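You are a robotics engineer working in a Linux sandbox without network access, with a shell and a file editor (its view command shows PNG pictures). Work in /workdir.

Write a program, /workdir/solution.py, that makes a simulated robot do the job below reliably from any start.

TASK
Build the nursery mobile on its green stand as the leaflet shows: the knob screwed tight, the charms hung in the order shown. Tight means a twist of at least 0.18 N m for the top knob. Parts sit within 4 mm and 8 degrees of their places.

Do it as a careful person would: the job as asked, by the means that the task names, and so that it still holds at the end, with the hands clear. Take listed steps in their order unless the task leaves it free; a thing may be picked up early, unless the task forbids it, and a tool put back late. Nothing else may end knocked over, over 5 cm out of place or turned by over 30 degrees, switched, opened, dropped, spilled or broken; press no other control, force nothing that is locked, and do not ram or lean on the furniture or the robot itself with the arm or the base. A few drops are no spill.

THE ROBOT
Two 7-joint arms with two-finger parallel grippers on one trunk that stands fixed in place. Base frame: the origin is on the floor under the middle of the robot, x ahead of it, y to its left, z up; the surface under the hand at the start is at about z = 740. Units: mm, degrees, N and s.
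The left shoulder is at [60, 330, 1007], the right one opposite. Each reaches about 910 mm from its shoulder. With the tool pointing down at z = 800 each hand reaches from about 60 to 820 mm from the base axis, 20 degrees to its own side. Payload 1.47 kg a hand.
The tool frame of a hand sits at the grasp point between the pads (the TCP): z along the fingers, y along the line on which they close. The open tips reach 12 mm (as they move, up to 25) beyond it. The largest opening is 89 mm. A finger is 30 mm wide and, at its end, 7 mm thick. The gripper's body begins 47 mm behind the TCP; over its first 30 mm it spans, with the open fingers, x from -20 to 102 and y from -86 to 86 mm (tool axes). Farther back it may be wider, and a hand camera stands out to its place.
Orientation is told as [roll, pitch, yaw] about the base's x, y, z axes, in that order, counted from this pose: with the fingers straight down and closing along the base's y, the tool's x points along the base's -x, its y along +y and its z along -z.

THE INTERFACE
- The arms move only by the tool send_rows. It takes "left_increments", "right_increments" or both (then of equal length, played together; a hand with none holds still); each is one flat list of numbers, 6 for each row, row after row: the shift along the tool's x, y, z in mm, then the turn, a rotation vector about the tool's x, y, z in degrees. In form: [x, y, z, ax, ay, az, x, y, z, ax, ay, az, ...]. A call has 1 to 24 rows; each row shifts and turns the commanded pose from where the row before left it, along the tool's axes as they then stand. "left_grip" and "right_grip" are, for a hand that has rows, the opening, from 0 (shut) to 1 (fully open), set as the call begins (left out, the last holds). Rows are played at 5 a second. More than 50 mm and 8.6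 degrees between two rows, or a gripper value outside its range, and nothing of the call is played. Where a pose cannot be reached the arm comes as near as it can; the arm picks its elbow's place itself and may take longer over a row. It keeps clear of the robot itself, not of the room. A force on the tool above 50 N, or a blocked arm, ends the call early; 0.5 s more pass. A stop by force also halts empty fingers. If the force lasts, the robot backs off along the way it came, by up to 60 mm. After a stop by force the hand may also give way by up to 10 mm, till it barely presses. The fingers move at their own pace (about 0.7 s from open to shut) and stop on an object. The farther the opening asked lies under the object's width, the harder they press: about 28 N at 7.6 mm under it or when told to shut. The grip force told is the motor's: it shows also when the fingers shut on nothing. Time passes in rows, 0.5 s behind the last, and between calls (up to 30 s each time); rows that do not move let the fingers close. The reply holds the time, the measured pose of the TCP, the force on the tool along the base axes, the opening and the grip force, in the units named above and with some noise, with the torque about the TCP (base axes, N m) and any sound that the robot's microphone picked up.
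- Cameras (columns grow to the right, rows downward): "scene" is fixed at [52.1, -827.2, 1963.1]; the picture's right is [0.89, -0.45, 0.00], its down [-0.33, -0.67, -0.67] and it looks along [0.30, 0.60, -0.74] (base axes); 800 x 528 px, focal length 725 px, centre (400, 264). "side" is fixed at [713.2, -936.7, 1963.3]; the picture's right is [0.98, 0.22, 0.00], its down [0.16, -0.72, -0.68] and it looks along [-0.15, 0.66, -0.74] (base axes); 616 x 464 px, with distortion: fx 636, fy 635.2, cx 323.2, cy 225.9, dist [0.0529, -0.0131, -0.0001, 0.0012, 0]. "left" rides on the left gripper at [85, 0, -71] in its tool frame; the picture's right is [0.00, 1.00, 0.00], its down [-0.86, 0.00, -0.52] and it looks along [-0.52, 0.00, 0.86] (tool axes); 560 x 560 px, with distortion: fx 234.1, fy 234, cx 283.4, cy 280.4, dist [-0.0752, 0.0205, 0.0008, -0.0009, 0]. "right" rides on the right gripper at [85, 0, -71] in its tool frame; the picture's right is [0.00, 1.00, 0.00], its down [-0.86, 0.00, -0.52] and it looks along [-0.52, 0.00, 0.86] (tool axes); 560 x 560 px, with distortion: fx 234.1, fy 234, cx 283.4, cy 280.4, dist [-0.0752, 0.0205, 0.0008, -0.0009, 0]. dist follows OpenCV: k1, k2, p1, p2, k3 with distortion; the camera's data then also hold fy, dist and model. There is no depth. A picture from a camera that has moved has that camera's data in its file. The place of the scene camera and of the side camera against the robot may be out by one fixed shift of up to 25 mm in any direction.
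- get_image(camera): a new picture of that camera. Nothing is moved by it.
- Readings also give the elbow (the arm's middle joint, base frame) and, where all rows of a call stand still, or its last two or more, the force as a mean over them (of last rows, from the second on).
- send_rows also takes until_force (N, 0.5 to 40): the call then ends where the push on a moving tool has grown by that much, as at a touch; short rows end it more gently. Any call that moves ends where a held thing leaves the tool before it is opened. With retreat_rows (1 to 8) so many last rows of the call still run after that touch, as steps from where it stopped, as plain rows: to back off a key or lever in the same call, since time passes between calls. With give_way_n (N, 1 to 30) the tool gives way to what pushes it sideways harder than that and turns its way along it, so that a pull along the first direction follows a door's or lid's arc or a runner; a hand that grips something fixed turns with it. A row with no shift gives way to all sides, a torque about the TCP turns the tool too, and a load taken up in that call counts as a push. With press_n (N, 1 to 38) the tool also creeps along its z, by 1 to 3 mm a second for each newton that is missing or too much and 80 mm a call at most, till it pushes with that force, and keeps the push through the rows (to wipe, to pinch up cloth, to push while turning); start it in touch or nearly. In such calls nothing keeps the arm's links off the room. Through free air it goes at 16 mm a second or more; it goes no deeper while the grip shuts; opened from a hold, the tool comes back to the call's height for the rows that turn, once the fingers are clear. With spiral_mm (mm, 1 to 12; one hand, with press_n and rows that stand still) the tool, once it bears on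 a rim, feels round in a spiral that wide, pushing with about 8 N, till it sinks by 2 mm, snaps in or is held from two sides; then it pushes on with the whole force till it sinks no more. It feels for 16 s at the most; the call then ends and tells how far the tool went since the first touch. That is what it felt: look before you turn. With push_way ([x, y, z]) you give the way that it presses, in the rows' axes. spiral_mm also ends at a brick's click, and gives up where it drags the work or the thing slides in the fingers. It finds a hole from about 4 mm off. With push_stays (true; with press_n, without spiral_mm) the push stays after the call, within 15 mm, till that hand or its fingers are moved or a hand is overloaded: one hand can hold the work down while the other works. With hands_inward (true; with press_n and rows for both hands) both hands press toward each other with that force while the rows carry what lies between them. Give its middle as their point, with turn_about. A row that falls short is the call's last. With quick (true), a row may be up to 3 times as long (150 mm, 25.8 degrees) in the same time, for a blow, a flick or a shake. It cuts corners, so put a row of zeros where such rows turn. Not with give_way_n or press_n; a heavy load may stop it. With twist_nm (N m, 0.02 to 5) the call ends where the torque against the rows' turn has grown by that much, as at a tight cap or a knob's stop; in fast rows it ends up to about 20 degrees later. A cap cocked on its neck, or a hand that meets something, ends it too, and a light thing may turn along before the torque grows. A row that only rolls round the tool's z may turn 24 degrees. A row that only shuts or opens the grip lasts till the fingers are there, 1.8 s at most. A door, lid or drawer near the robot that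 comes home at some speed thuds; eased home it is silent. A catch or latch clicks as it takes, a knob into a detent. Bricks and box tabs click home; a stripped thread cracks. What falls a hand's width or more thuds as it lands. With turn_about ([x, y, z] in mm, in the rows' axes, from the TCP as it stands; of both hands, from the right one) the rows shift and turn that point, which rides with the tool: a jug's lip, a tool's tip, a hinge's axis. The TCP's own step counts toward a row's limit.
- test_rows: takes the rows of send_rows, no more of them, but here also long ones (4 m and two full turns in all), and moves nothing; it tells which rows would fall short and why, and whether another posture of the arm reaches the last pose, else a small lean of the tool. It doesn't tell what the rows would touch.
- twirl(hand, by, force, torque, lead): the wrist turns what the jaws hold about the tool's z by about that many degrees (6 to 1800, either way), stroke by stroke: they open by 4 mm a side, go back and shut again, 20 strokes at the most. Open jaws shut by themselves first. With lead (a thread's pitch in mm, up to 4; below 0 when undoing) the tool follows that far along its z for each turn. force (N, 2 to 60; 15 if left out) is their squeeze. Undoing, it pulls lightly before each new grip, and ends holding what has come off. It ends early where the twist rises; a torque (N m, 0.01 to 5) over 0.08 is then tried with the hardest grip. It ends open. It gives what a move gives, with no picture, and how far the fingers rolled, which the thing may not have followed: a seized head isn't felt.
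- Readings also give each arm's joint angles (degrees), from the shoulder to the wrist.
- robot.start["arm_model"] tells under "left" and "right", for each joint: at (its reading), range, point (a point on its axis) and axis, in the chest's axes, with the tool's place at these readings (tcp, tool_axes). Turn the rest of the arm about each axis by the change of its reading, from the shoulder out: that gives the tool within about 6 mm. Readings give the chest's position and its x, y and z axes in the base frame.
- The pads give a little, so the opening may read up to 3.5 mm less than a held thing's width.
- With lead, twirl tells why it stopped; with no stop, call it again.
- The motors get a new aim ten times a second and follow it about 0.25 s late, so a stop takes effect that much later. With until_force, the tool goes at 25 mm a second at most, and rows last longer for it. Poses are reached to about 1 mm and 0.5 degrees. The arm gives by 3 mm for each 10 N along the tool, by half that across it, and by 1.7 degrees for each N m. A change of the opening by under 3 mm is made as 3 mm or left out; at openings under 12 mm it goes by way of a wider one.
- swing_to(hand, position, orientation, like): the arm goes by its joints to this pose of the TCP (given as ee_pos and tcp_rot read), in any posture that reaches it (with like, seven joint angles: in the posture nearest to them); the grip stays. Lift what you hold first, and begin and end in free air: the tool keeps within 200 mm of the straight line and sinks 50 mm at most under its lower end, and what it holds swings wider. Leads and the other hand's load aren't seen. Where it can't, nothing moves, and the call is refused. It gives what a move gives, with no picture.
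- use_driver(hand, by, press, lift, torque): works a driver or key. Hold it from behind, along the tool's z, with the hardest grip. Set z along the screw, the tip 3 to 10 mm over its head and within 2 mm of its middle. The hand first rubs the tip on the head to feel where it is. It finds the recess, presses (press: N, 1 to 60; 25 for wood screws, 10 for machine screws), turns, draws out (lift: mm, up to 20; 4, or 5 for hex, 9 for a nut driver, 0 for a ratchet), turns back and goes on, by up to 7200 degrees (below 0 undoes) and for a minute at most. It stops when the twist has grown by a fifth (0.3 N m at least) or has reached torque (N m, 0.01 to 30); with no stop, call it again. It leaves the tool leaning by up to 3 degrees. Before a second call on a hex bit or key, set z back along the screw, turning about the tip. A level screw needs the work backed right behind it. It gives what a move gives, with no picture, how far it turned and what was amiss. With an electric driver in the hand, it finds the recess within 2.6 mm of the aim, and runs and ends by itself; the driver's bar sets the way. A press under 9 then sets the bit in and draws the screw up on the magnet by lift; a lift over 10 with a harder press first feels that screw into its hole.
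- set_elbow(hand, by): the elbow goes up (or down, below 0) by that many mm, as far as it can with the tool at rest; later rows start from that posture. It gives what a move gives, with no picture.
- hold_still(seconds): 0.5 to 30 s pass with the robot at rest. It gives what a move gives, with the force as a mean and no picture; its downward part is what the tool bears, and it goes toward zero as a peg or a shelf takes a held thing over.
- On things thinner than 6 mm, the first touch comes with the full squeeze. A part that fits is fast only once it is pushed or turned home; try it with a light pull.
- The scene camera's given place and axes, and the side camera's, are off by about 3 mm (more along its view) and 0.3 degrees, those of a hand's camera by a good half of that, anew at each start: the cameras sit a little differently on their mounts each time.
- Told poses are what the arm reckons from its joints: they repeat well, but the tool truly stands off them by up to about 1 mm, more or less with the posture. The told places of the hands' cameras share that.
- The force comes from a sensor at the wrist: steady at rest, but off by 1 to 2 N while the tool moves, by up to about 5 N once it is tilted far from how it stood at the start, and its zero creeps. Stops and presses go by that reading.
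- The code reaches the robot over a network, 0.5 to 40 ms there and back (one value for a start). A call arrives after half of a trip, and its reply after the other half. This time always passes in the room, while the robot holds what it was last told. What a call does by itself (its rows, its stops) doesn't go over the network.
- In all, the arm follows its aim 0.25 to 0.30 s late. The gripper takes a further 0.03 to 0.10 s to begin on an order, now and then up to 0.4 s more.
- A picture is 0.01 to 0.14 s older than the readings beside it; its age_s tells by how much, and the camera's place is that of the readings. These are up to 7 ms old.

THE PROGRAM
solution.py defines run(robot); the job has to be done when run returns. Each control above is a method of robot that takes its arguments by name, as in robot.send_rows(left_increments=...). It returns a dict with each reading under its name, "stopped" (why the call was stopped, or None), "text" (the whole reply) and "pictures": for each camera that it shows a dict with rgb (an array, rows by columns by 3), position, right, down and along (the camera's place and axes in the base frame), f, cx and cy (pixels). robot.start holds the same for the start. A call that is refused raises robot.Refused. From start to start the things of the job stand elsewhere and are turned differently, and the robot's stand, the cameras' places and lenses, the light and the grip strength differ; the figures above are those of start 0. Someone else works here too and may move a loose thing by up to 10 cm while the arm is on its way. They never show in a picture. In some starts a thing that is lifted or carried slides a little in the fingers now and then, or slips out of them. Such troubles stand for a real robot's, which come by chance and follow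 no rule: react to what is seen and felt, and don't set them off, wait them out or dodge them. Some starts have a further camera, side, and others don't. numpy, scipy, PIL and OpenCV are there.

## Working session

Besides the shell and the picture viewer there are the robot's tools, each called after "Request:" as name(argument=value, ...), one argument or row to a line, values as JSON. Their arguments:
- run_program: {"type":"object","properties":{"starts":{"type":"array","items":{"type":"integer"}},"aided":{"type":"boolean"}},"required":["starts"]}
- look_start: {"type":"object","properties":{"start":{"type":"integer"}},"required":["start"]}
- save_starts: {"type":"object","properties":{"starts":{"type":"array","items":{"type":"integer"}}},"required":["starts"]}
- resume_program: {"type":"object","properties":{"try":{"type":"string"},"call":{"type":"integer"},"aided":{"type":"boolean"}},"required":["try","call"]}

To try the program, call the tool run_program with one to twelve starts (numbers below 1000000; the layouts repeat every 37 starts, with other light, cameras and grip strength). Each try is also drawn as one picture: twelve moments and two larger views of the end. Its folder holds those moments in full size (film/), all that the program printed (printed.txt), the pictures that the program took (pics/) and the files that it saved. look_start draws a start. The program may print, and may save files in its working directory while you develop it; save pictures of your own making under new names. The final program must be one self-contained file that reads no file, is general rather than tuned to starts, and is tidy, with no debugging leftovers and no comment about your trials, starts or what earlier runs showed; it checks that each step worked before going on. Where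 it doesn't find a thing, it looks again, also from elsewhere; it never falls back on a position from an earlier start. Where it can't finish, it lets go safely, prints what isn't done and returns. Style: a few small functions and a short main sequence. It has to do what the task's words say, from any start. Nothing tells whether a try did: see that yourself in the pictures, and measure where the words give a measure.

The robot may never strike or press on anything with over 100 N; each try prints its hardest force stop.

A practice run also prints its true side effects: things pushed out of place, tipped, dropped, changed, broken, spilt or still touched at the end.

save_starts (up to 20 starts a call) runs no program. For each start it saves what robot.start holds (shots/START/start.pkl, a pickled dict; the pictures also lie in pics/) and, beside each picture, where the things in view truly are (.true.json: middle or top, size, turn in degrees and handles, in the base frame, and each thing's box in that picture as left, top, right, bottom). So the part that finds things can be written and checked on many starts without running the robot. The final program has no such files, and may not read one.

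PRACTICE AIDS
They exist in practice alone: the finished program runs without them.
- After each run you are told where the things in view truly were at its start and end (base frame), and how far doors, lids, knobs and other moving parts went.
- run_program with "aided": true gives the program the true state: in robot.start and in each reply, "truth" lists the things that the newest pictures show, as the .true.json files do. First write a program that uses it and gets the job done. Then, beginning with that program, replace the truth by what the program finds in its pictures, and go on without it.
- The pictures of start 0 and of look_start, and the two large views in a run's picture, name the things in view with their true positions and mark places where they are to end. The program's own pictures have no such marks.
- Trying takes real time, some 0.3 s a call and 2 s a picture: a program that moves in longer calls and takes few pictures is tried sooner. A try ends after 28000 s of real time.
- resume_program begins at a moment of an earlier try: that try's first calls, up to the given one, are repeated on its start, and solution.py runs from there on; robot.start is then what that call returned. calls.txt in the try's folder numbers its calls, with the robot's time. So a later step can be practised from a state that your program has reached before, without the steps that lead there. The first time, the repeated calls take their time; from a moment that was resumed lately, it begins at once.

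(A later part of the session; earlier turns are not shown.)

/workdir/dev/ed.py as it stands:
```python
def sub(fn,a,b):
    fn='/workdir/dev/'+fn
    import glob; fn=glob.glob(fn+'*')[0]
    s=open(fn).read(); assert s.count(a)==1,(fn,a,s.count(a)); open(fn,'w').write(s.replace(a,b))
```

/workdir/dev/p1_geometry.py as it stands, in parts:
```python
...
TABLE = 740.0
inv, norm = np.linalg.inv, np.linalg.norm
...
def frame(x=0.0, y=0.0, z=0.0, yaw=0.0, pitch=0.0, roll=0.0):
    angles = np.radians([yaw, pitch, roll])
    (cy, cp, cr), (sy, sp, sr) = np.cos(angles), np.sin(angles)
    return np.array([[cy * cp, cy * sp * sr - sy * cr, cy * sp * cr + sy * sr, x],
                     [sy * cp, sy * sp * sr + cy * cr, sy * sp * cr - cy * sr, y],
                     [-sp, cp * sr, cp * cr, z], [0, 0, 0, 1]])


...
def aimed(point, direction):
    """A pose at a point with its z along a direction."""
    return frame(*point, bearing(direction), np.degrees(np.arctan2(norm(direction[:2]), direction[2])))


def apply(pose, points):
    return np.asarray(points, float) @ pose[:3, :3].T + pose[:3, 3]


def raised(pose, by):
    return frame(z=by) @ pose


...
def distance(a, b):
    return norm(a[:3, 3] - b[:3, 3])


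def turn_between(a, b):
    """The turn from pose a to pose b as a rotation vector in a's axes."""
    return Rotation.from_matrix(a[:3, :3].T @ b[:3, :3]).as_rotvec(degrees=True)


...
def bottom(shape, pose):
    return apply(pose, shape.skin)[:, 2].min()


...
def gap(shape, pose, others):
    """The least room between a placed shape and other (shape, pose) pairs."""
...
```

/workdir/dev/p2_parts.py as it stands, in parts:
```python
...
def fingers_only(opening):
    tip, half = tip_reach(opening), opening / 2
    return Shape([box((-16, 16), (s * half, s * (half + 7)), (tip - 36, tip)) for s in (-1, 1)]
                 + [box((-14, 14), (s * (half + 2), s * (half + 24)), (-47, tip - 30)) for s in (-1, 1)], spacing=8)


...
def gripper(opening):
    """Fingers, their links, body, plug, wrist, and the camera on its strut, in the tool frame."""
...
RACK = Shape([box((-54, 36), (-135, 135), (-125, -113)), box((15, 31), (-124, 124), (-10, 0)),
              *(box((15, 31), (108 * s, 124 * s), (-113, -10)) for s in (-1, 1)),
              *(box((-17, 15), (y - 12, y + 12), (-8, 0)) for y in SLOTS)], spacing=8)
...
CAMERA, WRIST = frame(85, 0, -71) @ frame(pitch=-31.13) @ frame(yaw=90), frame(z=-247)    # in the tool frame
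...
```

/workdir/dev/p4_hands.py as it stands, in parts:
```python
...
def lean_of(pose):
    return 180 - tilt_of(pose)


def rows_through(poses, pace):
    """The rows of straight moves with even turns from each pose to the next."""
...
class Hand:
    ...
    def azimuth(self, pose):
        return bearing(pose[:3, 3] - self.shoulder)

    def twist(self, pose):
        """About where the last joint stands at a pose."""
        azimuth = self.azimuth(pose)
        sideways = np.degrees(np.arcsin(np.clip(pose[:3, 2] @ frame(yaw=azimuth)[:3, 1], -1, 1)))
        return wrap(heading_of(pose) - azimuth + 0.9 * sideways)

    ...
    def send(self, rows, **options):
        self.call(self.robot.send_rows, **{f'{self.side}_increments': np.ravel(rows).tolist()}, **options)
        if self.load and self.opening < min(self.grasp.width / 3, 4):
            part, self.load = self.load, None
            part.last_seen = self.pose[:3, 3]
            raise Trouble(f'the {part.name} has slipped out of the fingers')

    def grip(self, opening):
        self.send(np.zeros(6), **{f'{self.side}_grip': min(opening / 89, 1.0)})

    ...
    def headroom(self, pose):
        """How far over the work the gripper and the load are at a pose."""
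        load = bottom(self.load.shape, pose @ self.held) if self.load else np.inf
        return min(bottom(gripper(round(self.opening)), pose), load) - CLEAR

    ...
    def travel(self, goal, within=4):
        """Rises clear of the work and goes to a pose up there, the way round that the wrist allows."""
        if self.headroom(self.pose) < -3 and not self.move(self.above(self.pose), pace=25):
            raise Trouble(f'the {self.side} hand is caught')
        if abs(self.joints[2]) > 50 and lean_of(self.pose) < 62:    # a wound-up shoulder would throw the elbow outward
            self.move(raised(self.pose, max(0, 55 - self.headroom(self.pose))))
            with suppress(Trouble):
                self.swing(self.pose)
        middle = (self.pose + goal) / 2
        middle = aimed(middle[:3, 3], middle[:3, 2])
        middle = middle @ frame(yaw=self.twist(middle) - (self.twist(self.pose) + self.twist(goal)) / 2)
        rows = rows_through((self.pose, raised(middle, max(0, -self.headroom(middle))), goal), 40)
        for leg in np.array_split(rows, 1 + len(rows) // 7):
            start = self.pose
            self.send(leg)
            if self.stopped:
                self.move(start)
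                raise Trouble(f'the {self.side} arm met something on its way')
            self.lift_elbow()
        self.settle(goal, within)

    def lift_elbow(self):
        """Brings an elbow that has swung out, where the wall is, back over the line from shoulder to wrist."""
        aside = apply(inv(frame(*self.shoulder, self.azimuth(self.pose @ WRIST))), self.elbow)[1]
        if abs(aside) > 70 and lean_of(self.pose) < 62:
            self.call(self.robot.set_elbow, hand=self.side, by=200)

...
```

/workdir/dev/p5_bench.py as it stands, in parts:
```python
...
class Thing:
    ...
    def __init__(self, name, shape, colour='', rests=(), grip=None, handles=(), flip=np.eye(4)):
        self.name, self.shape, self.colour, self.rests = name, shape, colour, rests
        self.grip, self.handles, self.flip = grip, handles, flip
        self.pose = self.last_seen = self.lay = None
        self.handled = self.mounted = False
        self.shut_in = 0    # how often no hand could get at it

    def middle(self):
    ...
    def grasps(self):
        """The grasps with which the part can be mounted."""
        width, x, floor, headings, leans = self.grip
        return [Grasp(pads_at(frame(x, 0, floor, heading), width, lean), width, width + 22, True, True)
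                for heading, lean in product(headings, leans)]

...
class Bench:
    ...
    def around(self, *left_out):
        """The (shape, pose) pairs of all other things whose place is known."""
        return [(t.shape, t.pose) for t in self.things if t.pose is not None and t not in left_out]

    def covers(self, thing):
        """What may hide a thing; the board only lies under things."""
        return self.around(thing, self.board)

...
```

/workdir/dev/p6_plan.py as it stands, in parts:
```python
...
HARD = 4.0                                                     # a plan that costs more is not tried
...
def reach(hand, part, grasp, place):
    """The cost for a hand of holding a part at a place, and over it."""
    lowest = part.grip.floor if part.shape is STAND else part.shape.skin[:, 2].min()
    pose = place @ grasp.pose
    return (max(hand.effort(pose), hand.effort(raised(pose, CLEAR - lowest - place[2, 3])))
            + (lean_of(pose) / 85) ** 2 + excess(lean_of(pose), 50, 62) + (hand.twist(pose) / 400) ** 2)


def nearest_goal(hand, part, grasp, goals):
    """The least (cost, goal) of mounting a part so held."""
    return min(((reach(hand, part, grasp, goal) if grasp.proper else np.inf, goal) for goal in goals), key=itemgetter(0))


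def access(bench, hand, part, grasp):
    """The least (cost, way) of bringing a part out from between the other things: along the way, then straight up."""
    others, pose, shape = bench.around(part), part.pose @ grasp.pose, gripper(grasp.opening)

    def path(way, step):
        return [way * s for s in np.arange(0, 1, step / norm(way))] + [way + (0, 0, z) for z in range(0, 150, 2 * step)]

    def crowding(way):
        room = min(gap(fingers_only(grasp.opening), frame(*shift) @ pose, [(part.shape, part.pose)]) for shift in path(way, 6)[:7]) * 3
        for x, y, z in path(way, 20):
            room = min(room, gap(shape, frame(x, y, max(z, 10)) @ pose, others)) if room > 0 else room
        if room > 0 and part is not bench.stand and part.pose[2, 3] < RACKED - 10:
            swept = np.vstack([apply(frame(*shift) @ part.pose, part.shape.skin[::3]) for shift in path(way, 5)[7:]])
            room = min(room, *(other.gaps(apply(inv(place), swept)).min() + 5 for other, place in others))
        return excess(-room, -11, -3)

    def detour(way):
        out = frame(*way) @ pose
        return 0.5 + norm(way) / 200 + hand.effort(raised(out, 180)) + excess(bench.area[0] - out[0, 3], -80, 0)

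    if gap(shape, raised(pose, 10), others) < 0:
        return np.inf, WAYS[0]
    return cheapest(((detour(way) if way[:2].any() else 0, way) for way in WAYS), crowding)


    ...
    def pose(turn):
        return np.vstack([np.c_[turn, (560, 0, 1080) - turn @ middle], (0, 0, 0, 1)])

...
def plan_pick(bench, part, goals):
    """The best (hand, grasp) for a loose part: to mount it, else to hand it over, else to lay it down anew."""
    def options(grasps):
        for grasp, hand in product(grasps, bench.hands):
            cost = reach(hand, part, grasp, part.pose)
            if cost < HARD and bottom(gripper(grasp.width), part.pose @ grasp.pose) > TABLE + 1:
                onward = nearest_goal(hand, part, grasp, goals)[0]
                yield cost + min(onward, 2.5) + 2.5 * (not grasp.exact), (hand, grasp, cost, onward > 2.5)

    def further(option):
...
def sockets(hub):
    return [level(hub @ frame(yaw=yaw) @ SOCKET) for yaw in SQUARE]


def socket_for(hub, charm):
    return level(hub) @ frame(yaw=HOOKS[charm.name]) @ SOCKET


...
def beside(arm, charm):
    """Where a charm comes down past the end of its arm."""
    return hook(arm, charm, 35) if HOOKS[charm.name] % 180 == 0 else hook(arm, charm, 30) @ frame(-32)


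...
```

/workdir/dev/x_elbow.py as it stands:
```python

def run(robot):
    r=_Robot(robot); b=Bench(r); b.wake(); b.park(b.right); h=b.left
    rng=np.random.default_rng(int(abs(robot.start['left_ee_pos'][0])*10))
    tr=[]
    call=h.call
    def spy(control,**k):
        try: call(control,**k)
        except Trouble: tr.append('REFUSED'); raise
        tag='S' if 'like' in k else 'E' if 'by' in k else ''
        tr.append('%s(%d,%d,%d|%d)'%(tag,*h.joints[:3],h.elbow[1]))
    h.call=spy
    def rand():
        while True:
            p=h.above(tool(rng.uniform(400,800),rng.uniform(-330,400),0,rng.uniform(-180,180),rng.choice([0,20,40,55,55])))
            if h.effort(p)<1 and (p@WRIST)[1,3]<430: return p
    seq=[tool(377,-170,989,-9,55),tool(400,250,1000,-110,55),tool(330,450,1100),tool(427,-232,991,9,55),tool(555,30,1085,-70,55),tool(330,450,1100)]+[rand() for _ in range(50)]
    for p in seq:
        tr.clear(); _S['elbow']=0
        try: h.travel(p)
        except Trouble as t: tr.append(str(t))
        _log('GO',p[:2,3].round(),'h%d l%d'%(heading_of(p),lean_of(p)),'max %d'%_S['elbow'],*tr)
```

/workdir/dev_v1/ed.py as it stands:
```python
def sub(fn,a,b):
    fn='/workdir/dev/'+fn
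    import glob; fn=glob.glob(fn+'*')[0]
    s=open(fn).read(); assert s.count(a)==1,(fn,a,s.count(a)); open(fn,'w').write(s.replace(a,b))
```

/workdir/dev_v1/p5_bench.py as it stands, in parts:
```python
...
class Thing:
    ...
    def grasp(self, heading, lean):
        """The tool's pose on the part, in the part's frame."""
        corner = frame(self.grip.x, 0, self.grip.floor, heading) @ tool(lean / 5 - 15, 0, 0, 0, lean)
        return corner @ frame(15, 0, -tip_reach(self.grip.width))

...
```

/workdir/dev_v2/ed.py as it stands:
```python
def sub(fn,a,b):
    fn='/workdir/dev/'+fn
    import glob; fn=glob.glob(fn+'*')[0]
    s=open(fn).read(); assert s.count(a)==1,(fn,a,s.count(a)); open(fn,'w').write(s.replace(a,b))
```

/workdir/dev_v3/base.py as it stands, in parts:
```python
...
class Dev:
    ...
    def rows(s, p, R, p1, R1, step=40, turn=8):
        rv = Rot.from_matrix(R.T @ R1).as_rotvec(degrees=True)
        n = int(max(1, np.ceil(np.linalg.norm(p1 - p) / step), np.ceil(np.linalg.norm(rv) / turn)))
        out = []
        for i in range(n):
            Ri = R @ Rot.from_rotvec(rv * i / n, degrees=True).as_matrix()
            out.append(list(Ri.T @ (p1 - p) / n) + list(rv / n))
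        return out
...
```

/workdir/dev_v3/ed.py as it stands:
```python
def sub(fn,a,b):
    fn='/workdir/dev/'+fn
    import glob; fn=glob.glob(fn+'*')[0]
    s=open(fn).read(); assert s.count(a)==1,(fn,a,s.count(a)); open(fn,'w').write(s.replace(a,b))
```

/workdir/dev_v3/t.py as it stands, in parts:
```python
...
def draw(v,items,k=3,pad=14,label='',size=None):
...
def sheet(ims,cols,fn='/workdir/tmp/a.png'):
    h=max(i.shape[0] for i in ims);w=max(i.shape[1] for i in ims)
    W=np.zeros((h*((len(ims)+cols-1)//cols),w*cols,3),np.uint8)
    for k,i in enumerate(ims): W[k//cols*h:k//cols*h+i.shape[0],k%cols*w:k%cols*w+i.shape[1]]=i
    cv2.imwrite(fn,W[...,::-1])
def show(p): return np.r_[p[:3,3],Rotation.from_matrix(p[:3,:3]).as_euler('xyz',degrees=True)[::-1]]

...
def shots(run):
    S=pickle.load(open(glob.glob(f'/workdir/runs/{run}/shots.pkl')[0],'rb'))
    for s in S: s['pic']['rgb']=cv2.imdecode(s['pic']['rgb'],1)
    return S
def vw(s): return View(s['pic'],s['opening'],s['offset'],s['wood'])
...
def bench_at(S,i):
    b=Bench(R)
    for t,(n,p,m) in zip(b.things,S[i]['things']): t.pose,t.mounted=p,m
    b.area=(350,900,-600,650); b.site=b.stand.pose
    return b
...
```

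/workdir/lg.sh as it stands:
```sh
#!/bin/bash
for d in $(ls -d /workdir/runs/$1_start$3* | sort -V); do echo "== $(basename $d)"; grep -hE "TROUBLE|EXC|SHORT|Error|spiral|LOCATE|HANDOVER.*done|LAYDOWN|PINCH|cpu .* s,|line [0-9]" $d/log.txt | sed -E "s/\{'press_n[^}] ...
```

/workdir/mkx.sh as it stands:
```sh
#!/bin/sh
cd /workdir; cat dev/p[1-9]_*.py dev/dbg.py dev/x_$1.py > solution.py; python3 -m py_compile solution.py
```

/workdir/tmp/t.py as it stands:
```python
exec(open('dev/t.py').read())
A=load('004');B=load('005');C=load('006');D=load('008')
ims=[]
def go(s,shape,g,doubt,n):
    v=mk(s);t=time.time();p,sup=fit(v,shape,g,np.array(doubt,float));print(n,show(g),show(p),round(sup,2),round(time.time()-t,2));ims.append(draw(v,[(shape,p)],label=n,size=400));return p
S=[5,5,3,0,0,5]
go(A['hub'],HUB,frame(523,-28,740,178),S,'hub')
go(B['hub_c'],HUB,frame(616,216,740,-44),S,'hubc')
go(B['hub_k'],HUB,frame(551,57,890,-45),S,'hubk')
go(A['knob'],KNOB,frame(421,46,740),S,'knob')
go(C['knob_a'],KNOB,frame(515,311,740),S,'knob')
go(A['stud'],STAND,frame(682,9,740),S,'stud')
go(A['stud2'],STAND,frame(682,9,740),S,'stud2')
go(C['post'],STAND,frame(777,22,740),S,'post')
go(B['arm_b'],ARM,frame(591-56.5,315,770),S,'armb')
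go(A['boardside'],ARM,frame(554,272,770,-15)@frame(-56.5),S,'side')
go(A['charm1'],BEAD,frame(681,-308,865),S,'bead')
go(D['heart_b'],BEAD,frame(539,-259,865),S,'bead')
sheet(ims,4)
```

```bash
cd /workdir; python3 - <<'E'
import sys; sys.path.insert(0,'dev')
from ed import sub
sub('p4','''        for leg in np.array_split(rows, 1 + len(rows) // 7):
            start = self.pose
            self.send(leg)
            if self.stopped:
''','''        while rows:    # the farther out the elbow is, the sooner it is checked
            start, count = self.pose, int(np.clip((170 - self.sign * (self.elbow - self.shoulder)[1]) / 35, 2, 12))
            self.send(rows[:count])
            del rows[:count]
            if self.stopped:
''')
sub('p4','''        """Brings an elbow that has swung out, where the wall is, back over the line from shoulder to wrist."""
        aside = apply(inv(frame(*self.shoulder, self.azimuth(self.pose @ WRIST))), self.elbow)[1]
        if abs(aside) > 70 and lean_of(self.pose) < 62:
''','''        """Brings an elbow that swings aside, as towards the wall, back over the line from shoulder to wrist."""
        if abs(apply(inv(frame(*self.shoulder, self.azimuth(self.pose @ WRIST))), self.elbow)[1]) > 70:
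''')
E
./mkx.sh elbow
```

```text
(no output)
```

Request:
run_program(
  starts=[55,73],
  aided=true,
)

```text
start 55: the program ran to its end; ended at 364 s after 228 calls; force stops 0; side effects: none; picture: runs/027_start55/film.png
truly, at the start (base frame, mm): mobile stand middle [745.0, 198.0, 835.0], turned 162.0 degrees; mobile hub middle [757.0, 635.0, 751.0], turned -17.0 degrees; mobile arm middle [729.0, 509.0, 766.0], turned -2.0 degrees; mobile arm middle [727.0, 459.0, 766.0], turned -2.0 degrees; mobile arm middle [725.0, 409.0, 766.0], turned -2.0 degrees; mobile arm middle [723.0, 359.0, 766.0], turned -2.0 degrees; star charm middle [607.0, -241.0, 828.0], turned -69.0 degrees; cloud charm middle [560.0, -118.0, 832.0], turned -69.0 degrees; moon charm middle [631.0, -302.0, 827.0], turned -69.0 degrees; heart charm middle [584.0, -179.0, 827.0], turned -69.0 degrees; top knob middle [543.0, 147.0, 756.0], turned -114.0 degrees; charm stand middle [586.0, -214.0, 804.0], turned -159.0 degrees
truly, at the end (base frame, mm): mobile stand middle [745.0, 198.0, 835.0], turned 162.0 degrees; mobile hub middle [757.0, 635.0, 751.0], turned -17.0 degrees; mobile arm middle [729.0, 509.0, 766.0], turned -2.0 degrees; mobile arm middle [727.0, 459.0, 766.0], turned -2.0 degrees; mobile arm middle [725.0, 409.0, 766.0], turned -2.0 degrees; mobile arm middle [723.0, 359.0, 766.0], turned -2.0 degrees; star charm middle [607.0, -241.0, 828.0], turned -69.0 degrees; cloud charm middle [560.0, -118.0, 832.0], turned -69.0 degrees; moon charm middle [631.0, -302.0, 827.0], turned -69.0 degrees; heart charm middle [584.0, -179.0, 827.0], turned -69.0 degrees; top knob middle [543.0, 147.0, 756.0], turned -114.0 degrees; charm stand middle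 [586.0, -214.0, 804.0], turned -159.0 degrees; parts board middle [728.0, 434.0, 755.0], turned -92.0 degrees; end knob middle [560.0, -626.0, 761.0], turned 28.0 degrees

start 73: the program ran to its end; ended at 314 s after 189 calls; force stops 0; side effects: none; picture: runs/027_start73/film.png
truly, at the start (base frame, mm): mobile stand middle [393.0, 84.0, 835.0], turned -1.0 degrees; mobile hub middle [358.0, 267.0, 751.0], turned 113.0 degrees; mobile arm middle [512.0, 526.0, 766.0], turned -32.0 degrees; mobile arm middle [486.0, 484.0, 766.0], turned -32.0 degrees; mobile arm middle [460.0, 441.0, 766.0], turned -32.0 degrees; mobile arm middle [433.0, 398.0, 766.0], turned -32.0 degrees; star charm middle [401.0, -197.0, 828.0], turned -95.0 degrees; cloud charm middle [413.0, -66.0, 832.0], turned -95.0 degrees; moon charm middle [395.0, -263.0, 827.0], turned -95.0 degrees; heart charm middle [407.0, -132.0, 827.0], turned -95.0 degrees; top knob middle [520.0, 238.0, 756.0], turned -11.0 degrees; charm stand middle [394.0, -164.0, 804.0], turned 175.0 degrees; parts board middle [474.0, 461.0, 755.0], turned -122.0 degrees
truly, at the end (base frame, mm): mobile stand middle [468.0, 70.0, 835.0], turned -1.0 degrees; mobile hub middle [358.0, 267.0, 751.0], turned 113.0 degrees; mobile arm middle [512.0, 526.0, 766.0], turned -32.0 degrees; mobile arm middle [486.0, 484.0, 766.0], turned -32.0 degrees; mobile arm middle [460.0, 441.0, 766.0], turned -32.0 degrees; mobile arm middle [433.0, 398.0, 766.0], turned -32.0 degrees; star charm middle [401.0, -197.0, 828.0], turned -95.0 degrees; cloud charm middle [413.0, -66.0, 832.0], turned -95.0 degrees; moon charm middle [395.0, -263.0, 827.0], turned -95.0 degrees; heart charm middle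 [407.0, -132.0, 827.0], turned -95.0 degrees; top knob middle [520.0, 238.0, 756.0], turned -11.0 degrees; nursery mobile leaflet middle [837.0, 395.0, 873.0], turned -102.0 degrees; parts board middle [474.0, 461.0, 755.0], turned -122.0 degrees; end knob middle [410.0, -626.0, 761.0], turned 28.0 degrees; knob rest middle [410.0, -660.0, 747.0], turned -90.0 degrees; ribbon rod middle [525.0, -659.0, 766.0], turned 90.0 degrees
```

```bash
cd /workdir; for d in runs/027_*; do echo $d; grep -h " GO " $d/log.txt | awk '{for(i=1;i<NF;i++) if($i=="max" && $(i+1)>420 || $i ~ /REFUSED|met|cannot/) {print; break}}' | sed -E 's/.*GO //; s/ +/ /g'; done
```

```text
runs/027_start55
[400. 250.] h-110 l54 max 543 (17,10,57|262) S(96,6,-27|247) (95,-53,-57|543) E(58,-32,-19|437) (64,-43,-40|500) E(24,-32,-3|379) (22,-20,-26|374) (21,-5,-36|354)
[622. 156.] h116 l0 max 358 (-20,10,8|358) (-3,14,0|337) (48,61,-93|172) E(48,61,-93|172) (48,61,-93|173) E(48,60,-92|175) (48,61,-94|171) E(48,60,-92|174) (49,61,-94|170) (49,61,-94|170) (49,61,-94|167) (49,61,-94|167) the left hand cannot reach its place
runs/027_start73
[400. 250.] h-110 l54 max 542 (14,12,61|263) S(96,6,-27|247) (95,-53,-57|542) E(58,-32,-19|437) (65,-43,-40|502) E(27,-32,-6|386) (26,-21,-29|381) (26,-6,-40|356)
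```

```bash
cd /workdir; grep -n "def travel" -A32 dev/p4_hands.py; grep -h -B1 -A3 "cannot reach" runs/027_start55/log.txt | cut -c1-250 | head -12; grep -h "SHORT" runs/027_start55/log.txt | cut -c1-260 | head -3
```

```text
120:    def travel(self, goal, within=4):
121-        """Rises clear of the work and goes to a pose up there, the way round that the wrist allows."""
122-        if self.headroom(self.pose) < -3 and not self.move(self.above(self.pose), pace=25):
123-            raise Trouble(f'the {self.side} hand is caught')
124-        if abs(self.joints[2]) > 50 and lean_of(self.pose) < 62:    # a wound-up shoulder would throw the elbow outward
125-            self.move(raised(self.pose, max(0, 55 - self.headroom(self.pose))))
126-            with suppress(Trouble):
127-                self.swing(self.pose)
128-        middle = (self.pose + goal) / 2
129-        middle = aimed(middle[:3, 3], middle[:3, 2])
130-        middle = middle @ frame(yaw=self.twist(middle) - (self.twist(self.pose) + self.twist(goal)) / 2)
131-        rows = rows_through((self.pose, raised(middle, max(0, -self.headroom(middle))), goal), 40)
132-        while rows:    # the farther out the elbow is, the sooner it is checked
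133-            start, count = self.pose, int(np.clip((170 - self.sign * (self.elbow - self.shoulder)[1]) / 35, 2, 12))
134-            self.send(rows[:count])
135-            del rows[:count]
136-            if self.stopped:
137-                self.move(start)
138-                raise Trouble(f'the {self.side} arm met something on its way')
139-            self.lift_elbow()
140-        self.settle(goal, within)
141-
142-    def lift_elbow(self):
143-        """Brings an elbow that swings aside, as towards the wall, back over the line from shoulder to wrist."""
144-        if abs(apply(inv(frame(*self.shoulder, self.azimuth(self.pose @ WRIST))), self.elbow)[1]) > 70:
145-            self.call(self.robot.set_elbow, hand=self.side, by=200)
146-
147-    def swing(self, goal):
148-        """Goes by the joints to a pose, with the elbow up."""
149-        turn = Rotation.from_matrix(goal[:3, :3] * (-1, 1, -1)).as_euler('xyz', degrees=True)
150-        like = [-self.sign * self.azimuth(goal), -10, 0, 125, 0, 45, self.sign * self.twist(goal)]
151-        self.call(self.robot.swing_to, hand=self.side, position=goal[:3, 3].tolist(), orientation=turn.tolist(), like=like)
152-
 199.9 c131     SHORT left [582.8 201.5 994.6] [ 50  62 -94  88 -90 -94 175] ['left hand out of reach, approached as far as the arm can: row 1 (row 1: joint 6, 7 at its end (1 is at the shoulder); short by 6.0 mm and 8.0 degrees)']
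 199.9 c131 TROUBLE #1 ('the left hand cannot reach its place',) ['travel', 'settle'] last match 0.00
 199.9 c131 GO [622. 156.] h116 l0 max 358 (-20,10,8|358) (-3,14,0|337) (48,61,-93|172) E(48,61,-93|172) (48,61,-93|173) E(48,60,-92|175) (48,61,-94|171) E(48,60,-92|174) (49,61,-94|170) (49,61,-94|170) (49,61,-94|167) (49,61,-94|167) the left hand c
 203.1 c133     SHORT left [581.9 202.4 999. ] [ 50  61 -95  88 -90 -94 175] ['left hand out of reach, approached as far as the arm can: row 1 (row 1: joint 6, 7 at its end (1 is at the shoulder); short by 28.0 mm and 0.0 degrees)']
 207.6 c134     swing_to left  [581.4 202.9 999.4] F [0.0, -0.3, 0.1] w 88.8 J [ 30  -2 -22 122  27  41  25] 
 209.0 c135 GO [485. 224.] h39 l0 max 332 (49,61,-94|169) (49,61,-94|169) S(30,-2,-21|328) (30,-6,-15|332)
 194.2 c124     SHORT left [585.8 200.  997.9] [ 48  62 -94  86 -90 -95 175] ['left hand out of reach, approached as far as the arm can: row 1 (row 1: joint 6, 7 at its end (1 is at the shoulder); short by 7.0 mm and 8.0 degrees)']
 195.8 c126     SHORT left [585.6 200.  996.8] [ 49  62 -94  86 -90 -95 176] ['left hand out of reach, approached as far as the arm can: row 1 (row 1: joint 6, 7 at its end (1 is at the shoulder); short by 5.0 mm and 8.0 degrees)']
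 197.5 c128     SHORT left [584.4 200.7 995.9] [ 49  62 -94  87 -90 -95 175] ['left hand out of reach, approached as far as the arm can: row 1 (row 1: joint 6, 7 at its end (1 is at the shoulder); short by 6.0 mm and 8.0 degrees)']
```

```bash
cd /workdir; python3 - <<'E'
import sys; sys.path.insert(0,'dev')
from ed import sub
sub('p4','''        middle = (self.pose + goal) / 2
        middle = aimed(middle[:3, 3], middle[:3, 2])
        middle = middle @ frame(yaw=self.twist(middle) - (self.twist(self.pose) + self.twist(goal)) / 2)
        rows = rows_through((self.pose, raised(middle, max(0, -self.headroom(middle))), goal), 40)
''','''        rows = rows_through((self.pose, self.halfway(goal), goal), 40)
''')
sub('p4','''    def travel(self, goal, within=4):
        """Rises clear of the work and goes to a pose up there, the way round that the wrist allows."""
''','''    def halfway(self, goal):
        """A pose on the way to a goal: turned the way round that the wrist allows, and with the wrist off the shoulder."""
        middle = (self.pose + goal) / 2
        middle = aimed(middle[:3, 3], middle[:3, 2])
        ahead, aside, _ = (middle @ WRIST)[:3, 3] - self.shoulder
        middle[0, 3] += max(0, np.sqrt(max(0, 340 ** 2 - aside ** 2)) - ahead)
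        middle = middle @ frame(yaw=self.twist(middle) - (self.twist(self.pose) + self.twist(goal)) / 2)
        return raised(middle, max(0, -self.headroom(middle)))

    def travel(self, goal, within=4):
        """Rises clear of the work and goes to a pose up there."""
''')
E
sed -i 's/range(50)\]/range(70)]/' dev/x_elbow.py; ./mkx.sh elbow
```

```text
(no output)
```

Request:
run_program(
  starts=[52],
  aided=true,
)

```text
start 52: the program ran to its end; ended at 442 s after 272 calls; force stops 0; side effects: none; picture: runs/028_start52/film.png
truly, at the start (base frame, mm): mobile stand middle [699.0, 125.0, 835.0], turned -108.0 degrees; mobile hub middle [591.0, 295.0, 751.0], turned -155.0 degrees; mobile arm middle [740.0, 548.0, 766.0], turned -20.0 degrees; mobile arm middle [723.0, 501.0, 766.0], turned -20.0 degrees; mobile arm middle [706.0, 453.0, 766.0], turned -20.0 degrees; mobile arm middle [689.0, 406.0, 766.0], turned -20.0 degrees; star charm middle [527.0, -166.0, 828.0], turned -72.0 degrees; cloud charm middle [486.0, -40.0, 832.0], turned -72.0 degrees; moon charm middle [547.0, -228.0, 827.0], turned -72.0 degrees; heart charm middle [507.0, -103.0, 827.0], turned -72.0 degrees; top knob middle [523.0, 68.0, 756.0], turned 40.0 degrees; charm stand middle [507.0, -137.0, 804.0], turned -162.0 degrees
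truly, at the end (base frame, mm): mobile stand middle [699.0, 125.0, 835.0], turned -108.0 degrees; mobile hub middle [591.0, 295.0, 751.0], turned -155.0 degrees; mobile arm middle [740.0, 548.0, 766.0], turned -20.0 degrees; mobile arm middle [723.0, 501.0, 766.0], turned -20.0 degrees; mobile arm middle [706.0, 453.0, 766.0], turned -20.0 degrees; mobile arm middle [689.0, 406.0, 766.0], turned -20.0 degrees; star charm middle [527.0, -166.0, 828.0], turned -72.0 degrees; cloud charm middle [486.0, -40.0, 832.0], turned -72.0 degrees; moon charm middle [547.0, -228.0, 827.0], turned -72.0 degrees; heart charm middle [507.0, -103.0, 827.0], turned -72.0 degrees; top knob middle [523.0, 68.0, 756.0], turned 40.0 degrees; charm stand middle [507.0, -137.0, 804.0], turned -162.0 degrees; end knob middle [510.0, -626.0, 761.0], turned 28.0 degrees; knob rest middle [510.0, -660.0, 747.0], turned -90.0 degrees
```

```bash
cd /workdir; for d in runs/028_*; do echo $d; grep -h " GO " $d/log.txt | awk 'NR==2{print; next}{for(i=1;i<NF;i++) if($i=="max" && $(i+1)>400 || $i ~ /REFUSED|met|cannot/) {print; break}}' | sed -E 's/.*GO //; s/ +/ /g' | cut -c1-250; done
cat > tmp/m19.py <<'E'
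exec(open('/workdir/dev/t.py').read())
S=shots('025_start76'); b=bench_at(S,98); part=b.charms[3]
print(show(part.pose),'in rack',show(inv(b.rack.pose)@part.pose))
sheet([draw(vw(S[i]),[(part.shape,part.pose),(RACK,b.rack.pose)][:1+(i==98)*0],pad=70,size=420,label=str(i)) for i in (95,97,98)],3)
E
python3 tmp/m19.py
```

```text
runs/028_start52
[400. 250.] h-110 l54 max 482 (92,-31,-62|459) E(73,-21,-38|404) (75,-36,-52|482) E(37,-22,-17|381) (33,-17,-36|382) (33,-5,-47|359)
[520. 280.] h-32 l40 max 484 (42,-4,-24|329) (45,-19,-39|394) (59,-36,-60|484) E(34,-23,-31|395)
[527. 65.] h42 l0 max 401 (52,-17,-53|401) S(51,-17,-49|398) (23,-12,-16|349) (21,-5,-1|323) (26,12,3|275)
[477. 256.] h-57 l40 max 406 (83,-11,-63|371) S(51,-5,-33|336) (46,-23,-37|406) E(34,-20,-26|381) (30,-26,-31|400) E(17,-23,-18|367)
[536. 246.] h-127 l54 max 425 (-41,34,55|421) E(-29,27,39|386) (-35,37,39|425) E(-28,34,28|405)
[503. 392.] h18 l19 max 411 (45,-13,-23|359) (42,-24,-41|411) E(34,-21,-33|392) (33,-22,-37|395)
[745. 119.] h-34 l54 max 403 (-30,38,49|403) E(0,26,22|309)
[ 520.62 -323.49  843.79   25.5     0.      0.  ] in rack [-32.91 -33.63 -21.21  -0.88  -0.    -0.  ]
```

View /workdir/tmp/a.png

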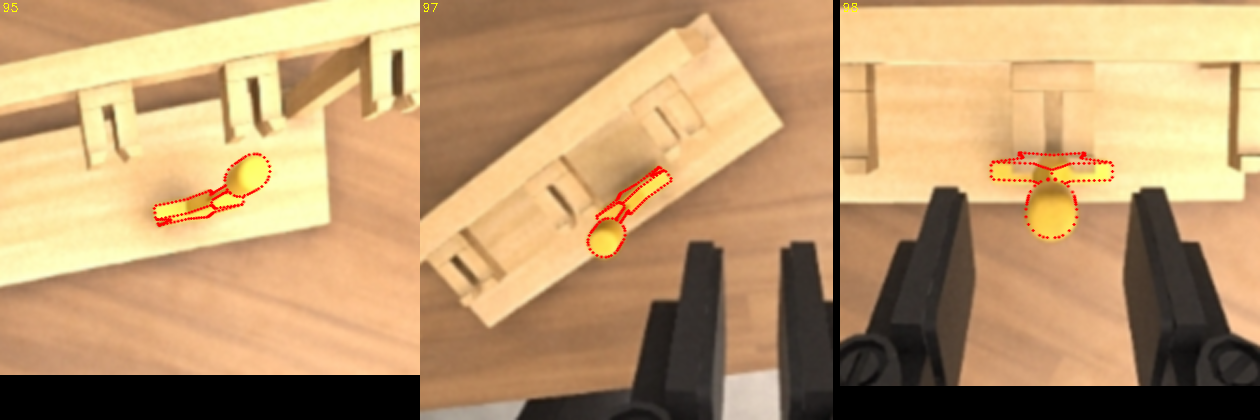

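```bash
cd /workdir; python3 - <<'E'
import sys; sys.path.insert(0,'dev')
from ed import sub
sub('p6','''    if gap(shape, raised(pose, 10), others) < 0:
''','''    if gap(shape, raised(pose, 10), others) < 0 or gap(fingers_only(grasp.width), pose, others) < -1.5:
''')
sub('p6','''            cost = reach(hand, part, grasp, part.pose)
            if cost < HARD and bottom(gripper(grasp.width), part.pose @ grasp.pose) > TABLE + 1:
                onward = nearest_goal(hand, part, grasp, goals)[0]
                yield cost + min(onward, 2.5) + 2.5 * (not grasp.exact), (hand, grasp, cost, onward > 2.5)
''','''            cost, pose = reach(hand, part, grasp, part.pose), part.pose @ grasp.pose
            if cost < HARD and bottom(gripper(grasp.width), pose) > TABLE + 1:
                onward = nearest_goal(hand, part, grasp, goals)[0]
                misses = sum(distance(pose, miss) < 12 and norm(turn_between(pose, miss)) < 15 for miss in part.misses)
                yield cost + min(onward, 2.5) + 2.5 * (not grasp.exact) + 2 * misses, (hand, grasp, cost, onward > 2.5)
''')
sub('p5','''        self.shut_in = 0    # how often no hand could get at it
''','''        self.shut_in, self.misses = 0, []    # how often no hand could get at it, and the tool poses that failed to grip it
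''')
sub('p7','''    except Trouble:
        hand.load = None
        hand.grip(grasp.opening)
        if hand.pose[2, 3] < door[2, 3]:
''','''    except Trouble:
        if part.pose is not None:
            part.misses.append(part.pose @ grasp.pose)
        hand.load = None
        hand.grip(grasp.opening)
        if hand.pose[2, 3] < door[2, 3]:
''')
E
cat > tmp/m20.py <<'E'
exec(open('/workdir/dev/t.py').read())
def tell(b,part,goals):
    t=time.time()
    try:
        h,g=plan_pick(b,part,goals); p=part.pose@g.pose
        print(part.name,h.side,'proper' if g.proper else 'pinch','exact' if g.exact else 'rough','w',g.width,show(p).round(),'access',access(b,h,part,g),'fing %.1f'%gap(fingers_only(g.width),p,b.around(part)),'%.1fs'%(time.time()-t))
        return p
    except Trouble as e: print(e)
S=shots('025_start76'); b=bench_at(S,98); part=b.charms[3]
for g in part.grasps(): print(gap(fingers_only(g.width),part.pose@g.pose,b.around(part)))
for k in range(3): part.misses.append(tell(b,part,[beside(socket_for(b.hub.pose,part),part)]))
S=shots('025_start77'); b=bench_at(S,48); part=[a for a in b.arms if not a.mounted][0]
for k in range(2): part.misses.append(tell(b,part,sockets(b.hub.pose)[:1]))
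for run in ('025_start77','025_start74','025_start75'):
    S=shots(run); i=next(i for i,s in enumerate(S) if s['things'][1][2])+1; b=bench_at(S,i)
    for a,s in zip(b.arms,sockets(b.hub.pose)):
        if a.pose is not None: tell(b,a,[s])
E
python3 tmp/m20.py
```

```text
-0.9904030223040294
-1.4145986717514702
1.0703341372807245
2.588591370465604
star right proper exact w 16 [ 514. -326.  877.   25.  -25.  180.] access (np.float64(0.1930794451126387), array([ 0.,  0., 65.])) fing -1.4 0.3s
star right proper exact w 16 [ 514. -326.  877.   25.  -25.  180.] access (np.float64(0.1930794451126387), array([ 0.,  0., 65.])) fing -1.4 0.2s
star right proper exact w 16 [ 514. -326.  877.   25.  -25.  180.] access (np.float64(0.1930794451126387), array([ 0.,  0., 65.])) fing -1.4 4.9s
arm left pinch exact w 24 [ 567.  307.  780.  -95.  -40. -180.] access (np.float64(0.7392550947552516), array([ 0.,  0., 65.])) fing 2.5 4.1s
arm left pinch exact w 24 [566. 305. 780.  85.  28. 180.] access (np.float64(0.9141221081705475), array([ 0.,  0., 65.])) fing 2.5 3.7s
arm left proper exact w 12 [ 570.  424.  793.  -15.  -30. -180.] access (np.float64(0.1482113777308487), array([ 0.,  0., 65.])) fing 4.2 0.2s
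arm left proper exact w 12 [ 566.  374.  789.  -15.   -0. -180.] access (np.float64(0.6392121545312167), array([ 0.,  0., 65.])) fing 2.5 0.2s
arm left proper exact w 12 [553. 325. 789. -15.   0. 180.] access (np.float64(0.639212399379777), array([ 0.,  0., 65.])) fing 2.6 0.2s
arm left proper exact w 12 [532. 279. 793. -15. -30. 180.] access (np.float64(0.14821134787819185), array([ 0.,  0., 65.])) fing 4.1 0.2s
arm left proper exact w 12 [ 490.  445.  793.  -12.  -20. -180.] access (np.float64(0.32285569763637856), array([ 0.,  0., 65.])) fing 4.1 0.4s
arm left proper exact w 12 [475. 346. 789. -12.  -0. 180.] access (np.float64(0.6392122883002019), array([ 0.,  0., 65.])) fing 2.5 0.3s
arm left proper exact w 12 [ 485.  396.  789.  -12.   -0. -180.] access (np.float64(0.6392121391138574), array([ 0.,  0., 65.])) fing 2.1 0.3s
arm left proper exact w 12 [465. 297. 789. -12.   0. 180.] access (np.float64(0.6392123418877539), array([ 0.,  0., 65.])) fing 2.7 0.3s
arm left proper exact w 12 [557. 153. 793.  -4. -30. 180.] access (np.float64(0.14821136572073346), array([ 0.,  0., 65.])) fing 4.4 0.5s
arm right proper exact w 12 [ 561.  203.  793.   -4.  -30. -180.] access (np.float64(0.1482114089597766), array([ 0.,  0., 65.])) fing 4.4 0.3s
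arm left proper exact w 12 [ 576.  304.  789.   -4.    0. -180.] access (np.float64(0.6392121689321756), array([ 0.,  0., 65.])) fing 2.2 0.2s
arm left proper exact w 12 [ 564.  254.  793.   -4.  -30. -180.] access (np.float64(0.14821140675475936), array([ 0.,  0., 65.])) fing 4.0 0.3s
```

```bash
cd /workdir; python3 - <<'E'
import sys; sys.path.insert(0,'dev')
from ed import sub
sub('p6',"pose, others) < -1.5:","pose, others) < 0.5:")
sub('p6','''    others, pose, shape = bench.around(part), part.pose @ grasp.pose, gripper(grasp.opening)
''','''    others = bench.covers(part) if part in bench.arms and not part.handled else bench.around(part)
    pose, shape = part.pose @ grasp.pose, gripper(grasp.opening)
''')
E
sed -i "s/^S=shots('025_start77'); b=bench_at(S,48); part=\[a for a in b.arms if not a.mounted\]\[0\]/&; part.handled=True/" tmp/m20.py; python3 tmp/m20.py | cut -c1-150 | head -14;  awk '$2 ~ /^c(45[0-9]|4[6-9][0-9]|[5-9][0-9][0-9])$/' runs/025_start69/log.txt | grep -E "TROUBLE|LOCATE|plan|grip|LAYD|HANDO" | sed -E "s/ +/ /g; s/last match.*//; s/cpu.*//" | cut -c8-150 | head -48
```

```text
-0.9904030223040294
-1.4145986717514702
1.0703341372807245
2.588591370465604
star right proper exact w 16 [ 512. -328.  877.   25.  -35.  180.] access (np.float64(0.08752489419093319), array([ 0.,  0., 65.])) fing 1.1 0.3s
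star right proper exact w 16 [ 512. -328.  877.   25.  -35.  180.] access (np.float64(0.08752489419093319), array([ 0.,  0., 65.])) fing 1.1 4.7s
star right proper exact w 16 [ 512. -328.  877.   25.  -35.  180.] access (np.float64(0.08752489419093319), array([ 0.,  0., 65.])) fing 1.1 3.4s
arm left pinch exact w 24 [ 567.  307.  780.  -95.  -40. -180.] access (np.float64(0.7392550947552516), array([ 0.,  0., 65.])) fing 2.5 4.5s
arm left pinch exact w 24 [566. 305. 780.  85.  28. 180.] access (np.float64(0.9141221081705475), array([ 0.,  0., 65.])) fing 2.5 3.9s
arm left proper exact w 12 [ 573.  423.  793.  -15.  -20. -180.] access (0.0, array([ 0.,  0., 65.])) fing 4.0 0.2s
arm left proper exact w 12 [ 566.  374.  789.  -15.   -0. -180.] access (0.0, array([ 0.,  0., 65.])) fing 2.5 0.2s
arm left proper exact w 12 [553. 325. 789. -15.   0. 180.] access (0.0, array([ 0.,  0., 65.])) fing 2.6 0.2s
arm left proper exact w 12 [535. 278. 793. -15. -20. 180.] access (0.0, array([ 0.,  0., 65.])) fing 3.8 0.2s
arm left proper exact w 12 [ 496.  444.  789.  -12.   -0. -180.] access (0.0, array([ 0.,  0., 65.])) fing 2.6 0.2s
c450 LOCATE #92 heart [ 688.3 -192.4 760.3 -163.5 -87.4 16.5]
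c450 plan heart [ 688.3 -192.4 760.3 -163.5 -87.4 16.5] right PINCH lean 55 twist 37 
c466 grip right w 2.7 of 3 at [ 663.5 -208.1 781.5 33.3 -54.6 179.8] exact
c467 HANDOVER right begins
c485 grip left w 16.0 of 16 at [ 561.1 34.5 1086.8 -51.5 -63.8 139. ] exact
c488 HANDOVER right done
c503 plan moon [ 637.8 -408.1 865. -19. 0. 0. ] right proper lean 15 twist -14 
c515 grip right w 16.0 of 16 at [ 632.5 -407.8 897.6 -19. -15.1 -179.9] exact
c538 plan moon [536.8 82.3 920. -1. -0.5 0.2] left proper lean 16 twist 33 
c556 grip left w 16.0 of 16 at [532.6 84. 952.1 -0. -15.3 180. ] exact
c563 plan cloud [ 702.2 -220.8 865. -19. 0. 0. ] right proper lean 25 twist -40 
c576 grip right w 15.6 of 16 at [ 695.7 -219.4 898.6 -19. -24.6 180. ] exact
c582 TROUBLE #107 ('FIXTURE cloud at [ 674. -157. 1082.]',) ['build', 'hang_charms', 'hang_charm', 'fetch'] 
c601 LOCATE #115 cloud [ 760.7 2.4 748.4 -152.2 -86.3 53.2]
c601 plan cloud [ 760.7 2.4 748.4 -152.2 -86.3 53.2] right PINCH lean 40 twist 47 
c619 grip right w 25.8 of 56 at [748. -71.5 773.8 51. -40.5 180. ] ROUGH
c621 LAYDOWN cloud [ 497.7 -230.1 748.4 -107.3 -86.3 53.2]
c624 TROUBLE #116 ('the cloud has slipped out of the fingers',) ['lay_down', 'feel', 'move', 'send'] 
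c652 LOCATE #126 cloud [ 668. -274.4 763.2 164.1 -79.2 -3.4]
c652 plan cloud [ 668. -274.4 763.2 164.1 -79.2 -3.4] right PINCH lean 15 twist 149 
c667 TROUBLE #127 ('the fingers did not close on the cloud',) ['fetch', 'take', 'pick', 'close_on'] 
c696 LOCATE #137 cloud [ 668.2 -275.7 762.9 160.3 -79.5 -1.4]
c696 plan cloud [ 668.2 -275.7 762.9 160.3 -79.5 -1.4] right PINCH lean 15 twist 147 
c712 TROUBLE #138 ('the fingers did not close on the cloud',) ['fetch', 'take', 'pick', 'close_on'] 
c742 LOCATE #148 cloud [ 668.1 -278. 760.8 -39.6 78.7 -16.2]
c742 plan cloud [ 668.1 -278. 760.8 -39.6 78.7 -16.2] right PINCH lean 15 twist 144 
c755 TROUBLE #149 ('the fingers did not close on the cloud',) ['fetch', 'take', 'pick', 'close_on'] 
c783 LOCATE #159 cloud [ 667.9 -277.7 762. 177.3 -77.8 -19.6]
c783 plan cloud [ 667.9 -277.7 762. 177.3 -77.8 -19.6] right PINCH lean 15 twist 145 
c798 grip right w 2.7 of 3 at [ 648.5 -268.9 782. 157.8 15.3 -175.9] exact
c799 HANDOVER right begins
c802 TROUBLE #160 ('the cloud has slipped out of the fingers',) ['hand_over', 'travel', 'move', 'send'] 
c821 LOCATE #168 cloud [708.9 -31.2 751.9 -77.6 82.6 60.5]
c821 plan cloud [708.9 -31.2 751.9 -77.6 82.6 60.5] left PINCH lean 55 twist -92 
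c832 grip left w 38.4 of 46 at [ 758.7 23.3 768. -78.1 -55.1 -179.8] ROUGH
c833 TROUBLE #169 ('the left hand met something on its way',) ['fetch', 'take', 'pick', 'feel'] 
```

```bash
cd /workdir; ls dev tmp/*.py | tr '\n' ' '; awk '$2 ~ /^c(65[3-9]|66[0-8]|69[7-9]|70[0-9]|71[0-3]|83[3-9]|8[4-9][0-9]|9[0-9][0-9])$/' runs/025_start69/log.txt | grep -vE "search|stock" | sed -E "s/ +/ /g; s/last match.*//; s/cpu.*//; s/J \[[^]]*\]//" | cut -c8-170 | head -30
cat > tmp/m19.py <<'E'
exec(open('/workdir/dev/t.py').read())
S=shots('025_start69'); ims=[]
for i,k in ((125,127),(126,127),(127,127),(138,138),(116,116),(169,169)):
    b=bench_at(S,k); part=b.charms[2]
    if part.pose is None: b=bench_at(S,k-1); part=b.charms[2]
    ims.append(draw(vw(S[i]),[(part.shape,part.pose if part.pose is not None else frame(500,-230,748))],pad=50,size=400,label=str(i)))
sheet(ims,3)
E
python3 tmp/m19.py
```

```text
tmp/ch.py tmp/e1.py tmp/e10.py tmp/e2.py tmp/e3.py tmp/e4.py tmp/e5.py tmp/e6.py tmp/e7.py tmp/e8.py tmp/e9.py tmp/k1.py tmp/k2.py tmp/k3.py tmp/k4.py tmp/k5.py tmp/k6.py tmp/k7.py tmp/k8.py tmp/k9.py tmp/leaf.py tmp/m.py tmp/m1.py tmp/m10.py tmp/m11.py tmp/m12.py tmp/m13.py tmp/m14.py tmp/m15.py tmp/m16.py tmp/m17.py tmp/m18.py tmp/m19.py tmp/m2.py tmp/m20.py tmp/m3.py tmp/m4.py tmp/m5.py tmp/m6.py tmp/m7.py tmp/m8.py tmp/m9.py tmp/pl.py tmp/reg.py tmp/solution_w.py tmp/stock.py tmp/sv.py tmp/sv2.py tmp/t.py tmp/tab.py tmp/tab2.py tmp/v1.py tmp/v2.py  dev: base.py dbg.py e1.py e2.py e3.py e4.py e5.py e6.py ed.py mont.py p1_geometry.py p2_parts.py p3_vision.py p4_hands.py p5_bench.py p6_plan.py p7_steps.py t.py vis0.py x_drag.py x_drop.py x_elbow.py x_fix.py x_hand.py x_meas.py c658 refit #127 cloud score 0.81 [ 667.1 -274.3 763.2 163.6 -79.2 -3.4] d [ 0.2 0.2 -0.8 -0.1 0. -0.5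]
c667 TROUBLE #127 ('the fingers did not close on the cloud',) ['fetch', 'take', 'pick', 'close_on'] 
c703 refit #138 cloud score 0.85 [ 667.3 -275.8 762.9 138.4 -78.9 19.5] d [ 0.1 0.4 -0.8 -4.1 -0. -0.6]
c712 TROUBLE #138 ('the fingers did not close on the cloud',) ['fetch', 'take', 'pick', 'close_on'] 
c833 send_rows left {'until_force': 5} [757. 22.2 798.8] F [-0.3, -0.6, 0.9] w 12.9  stopped in row 4 (left hand): the held thing left the tool; the commanded pose
c833 TROUBLE #169 ('the left hand met something on its way',) ['fetch', 'take', 'pick', 'feel'] 
c838 END
c838 
```

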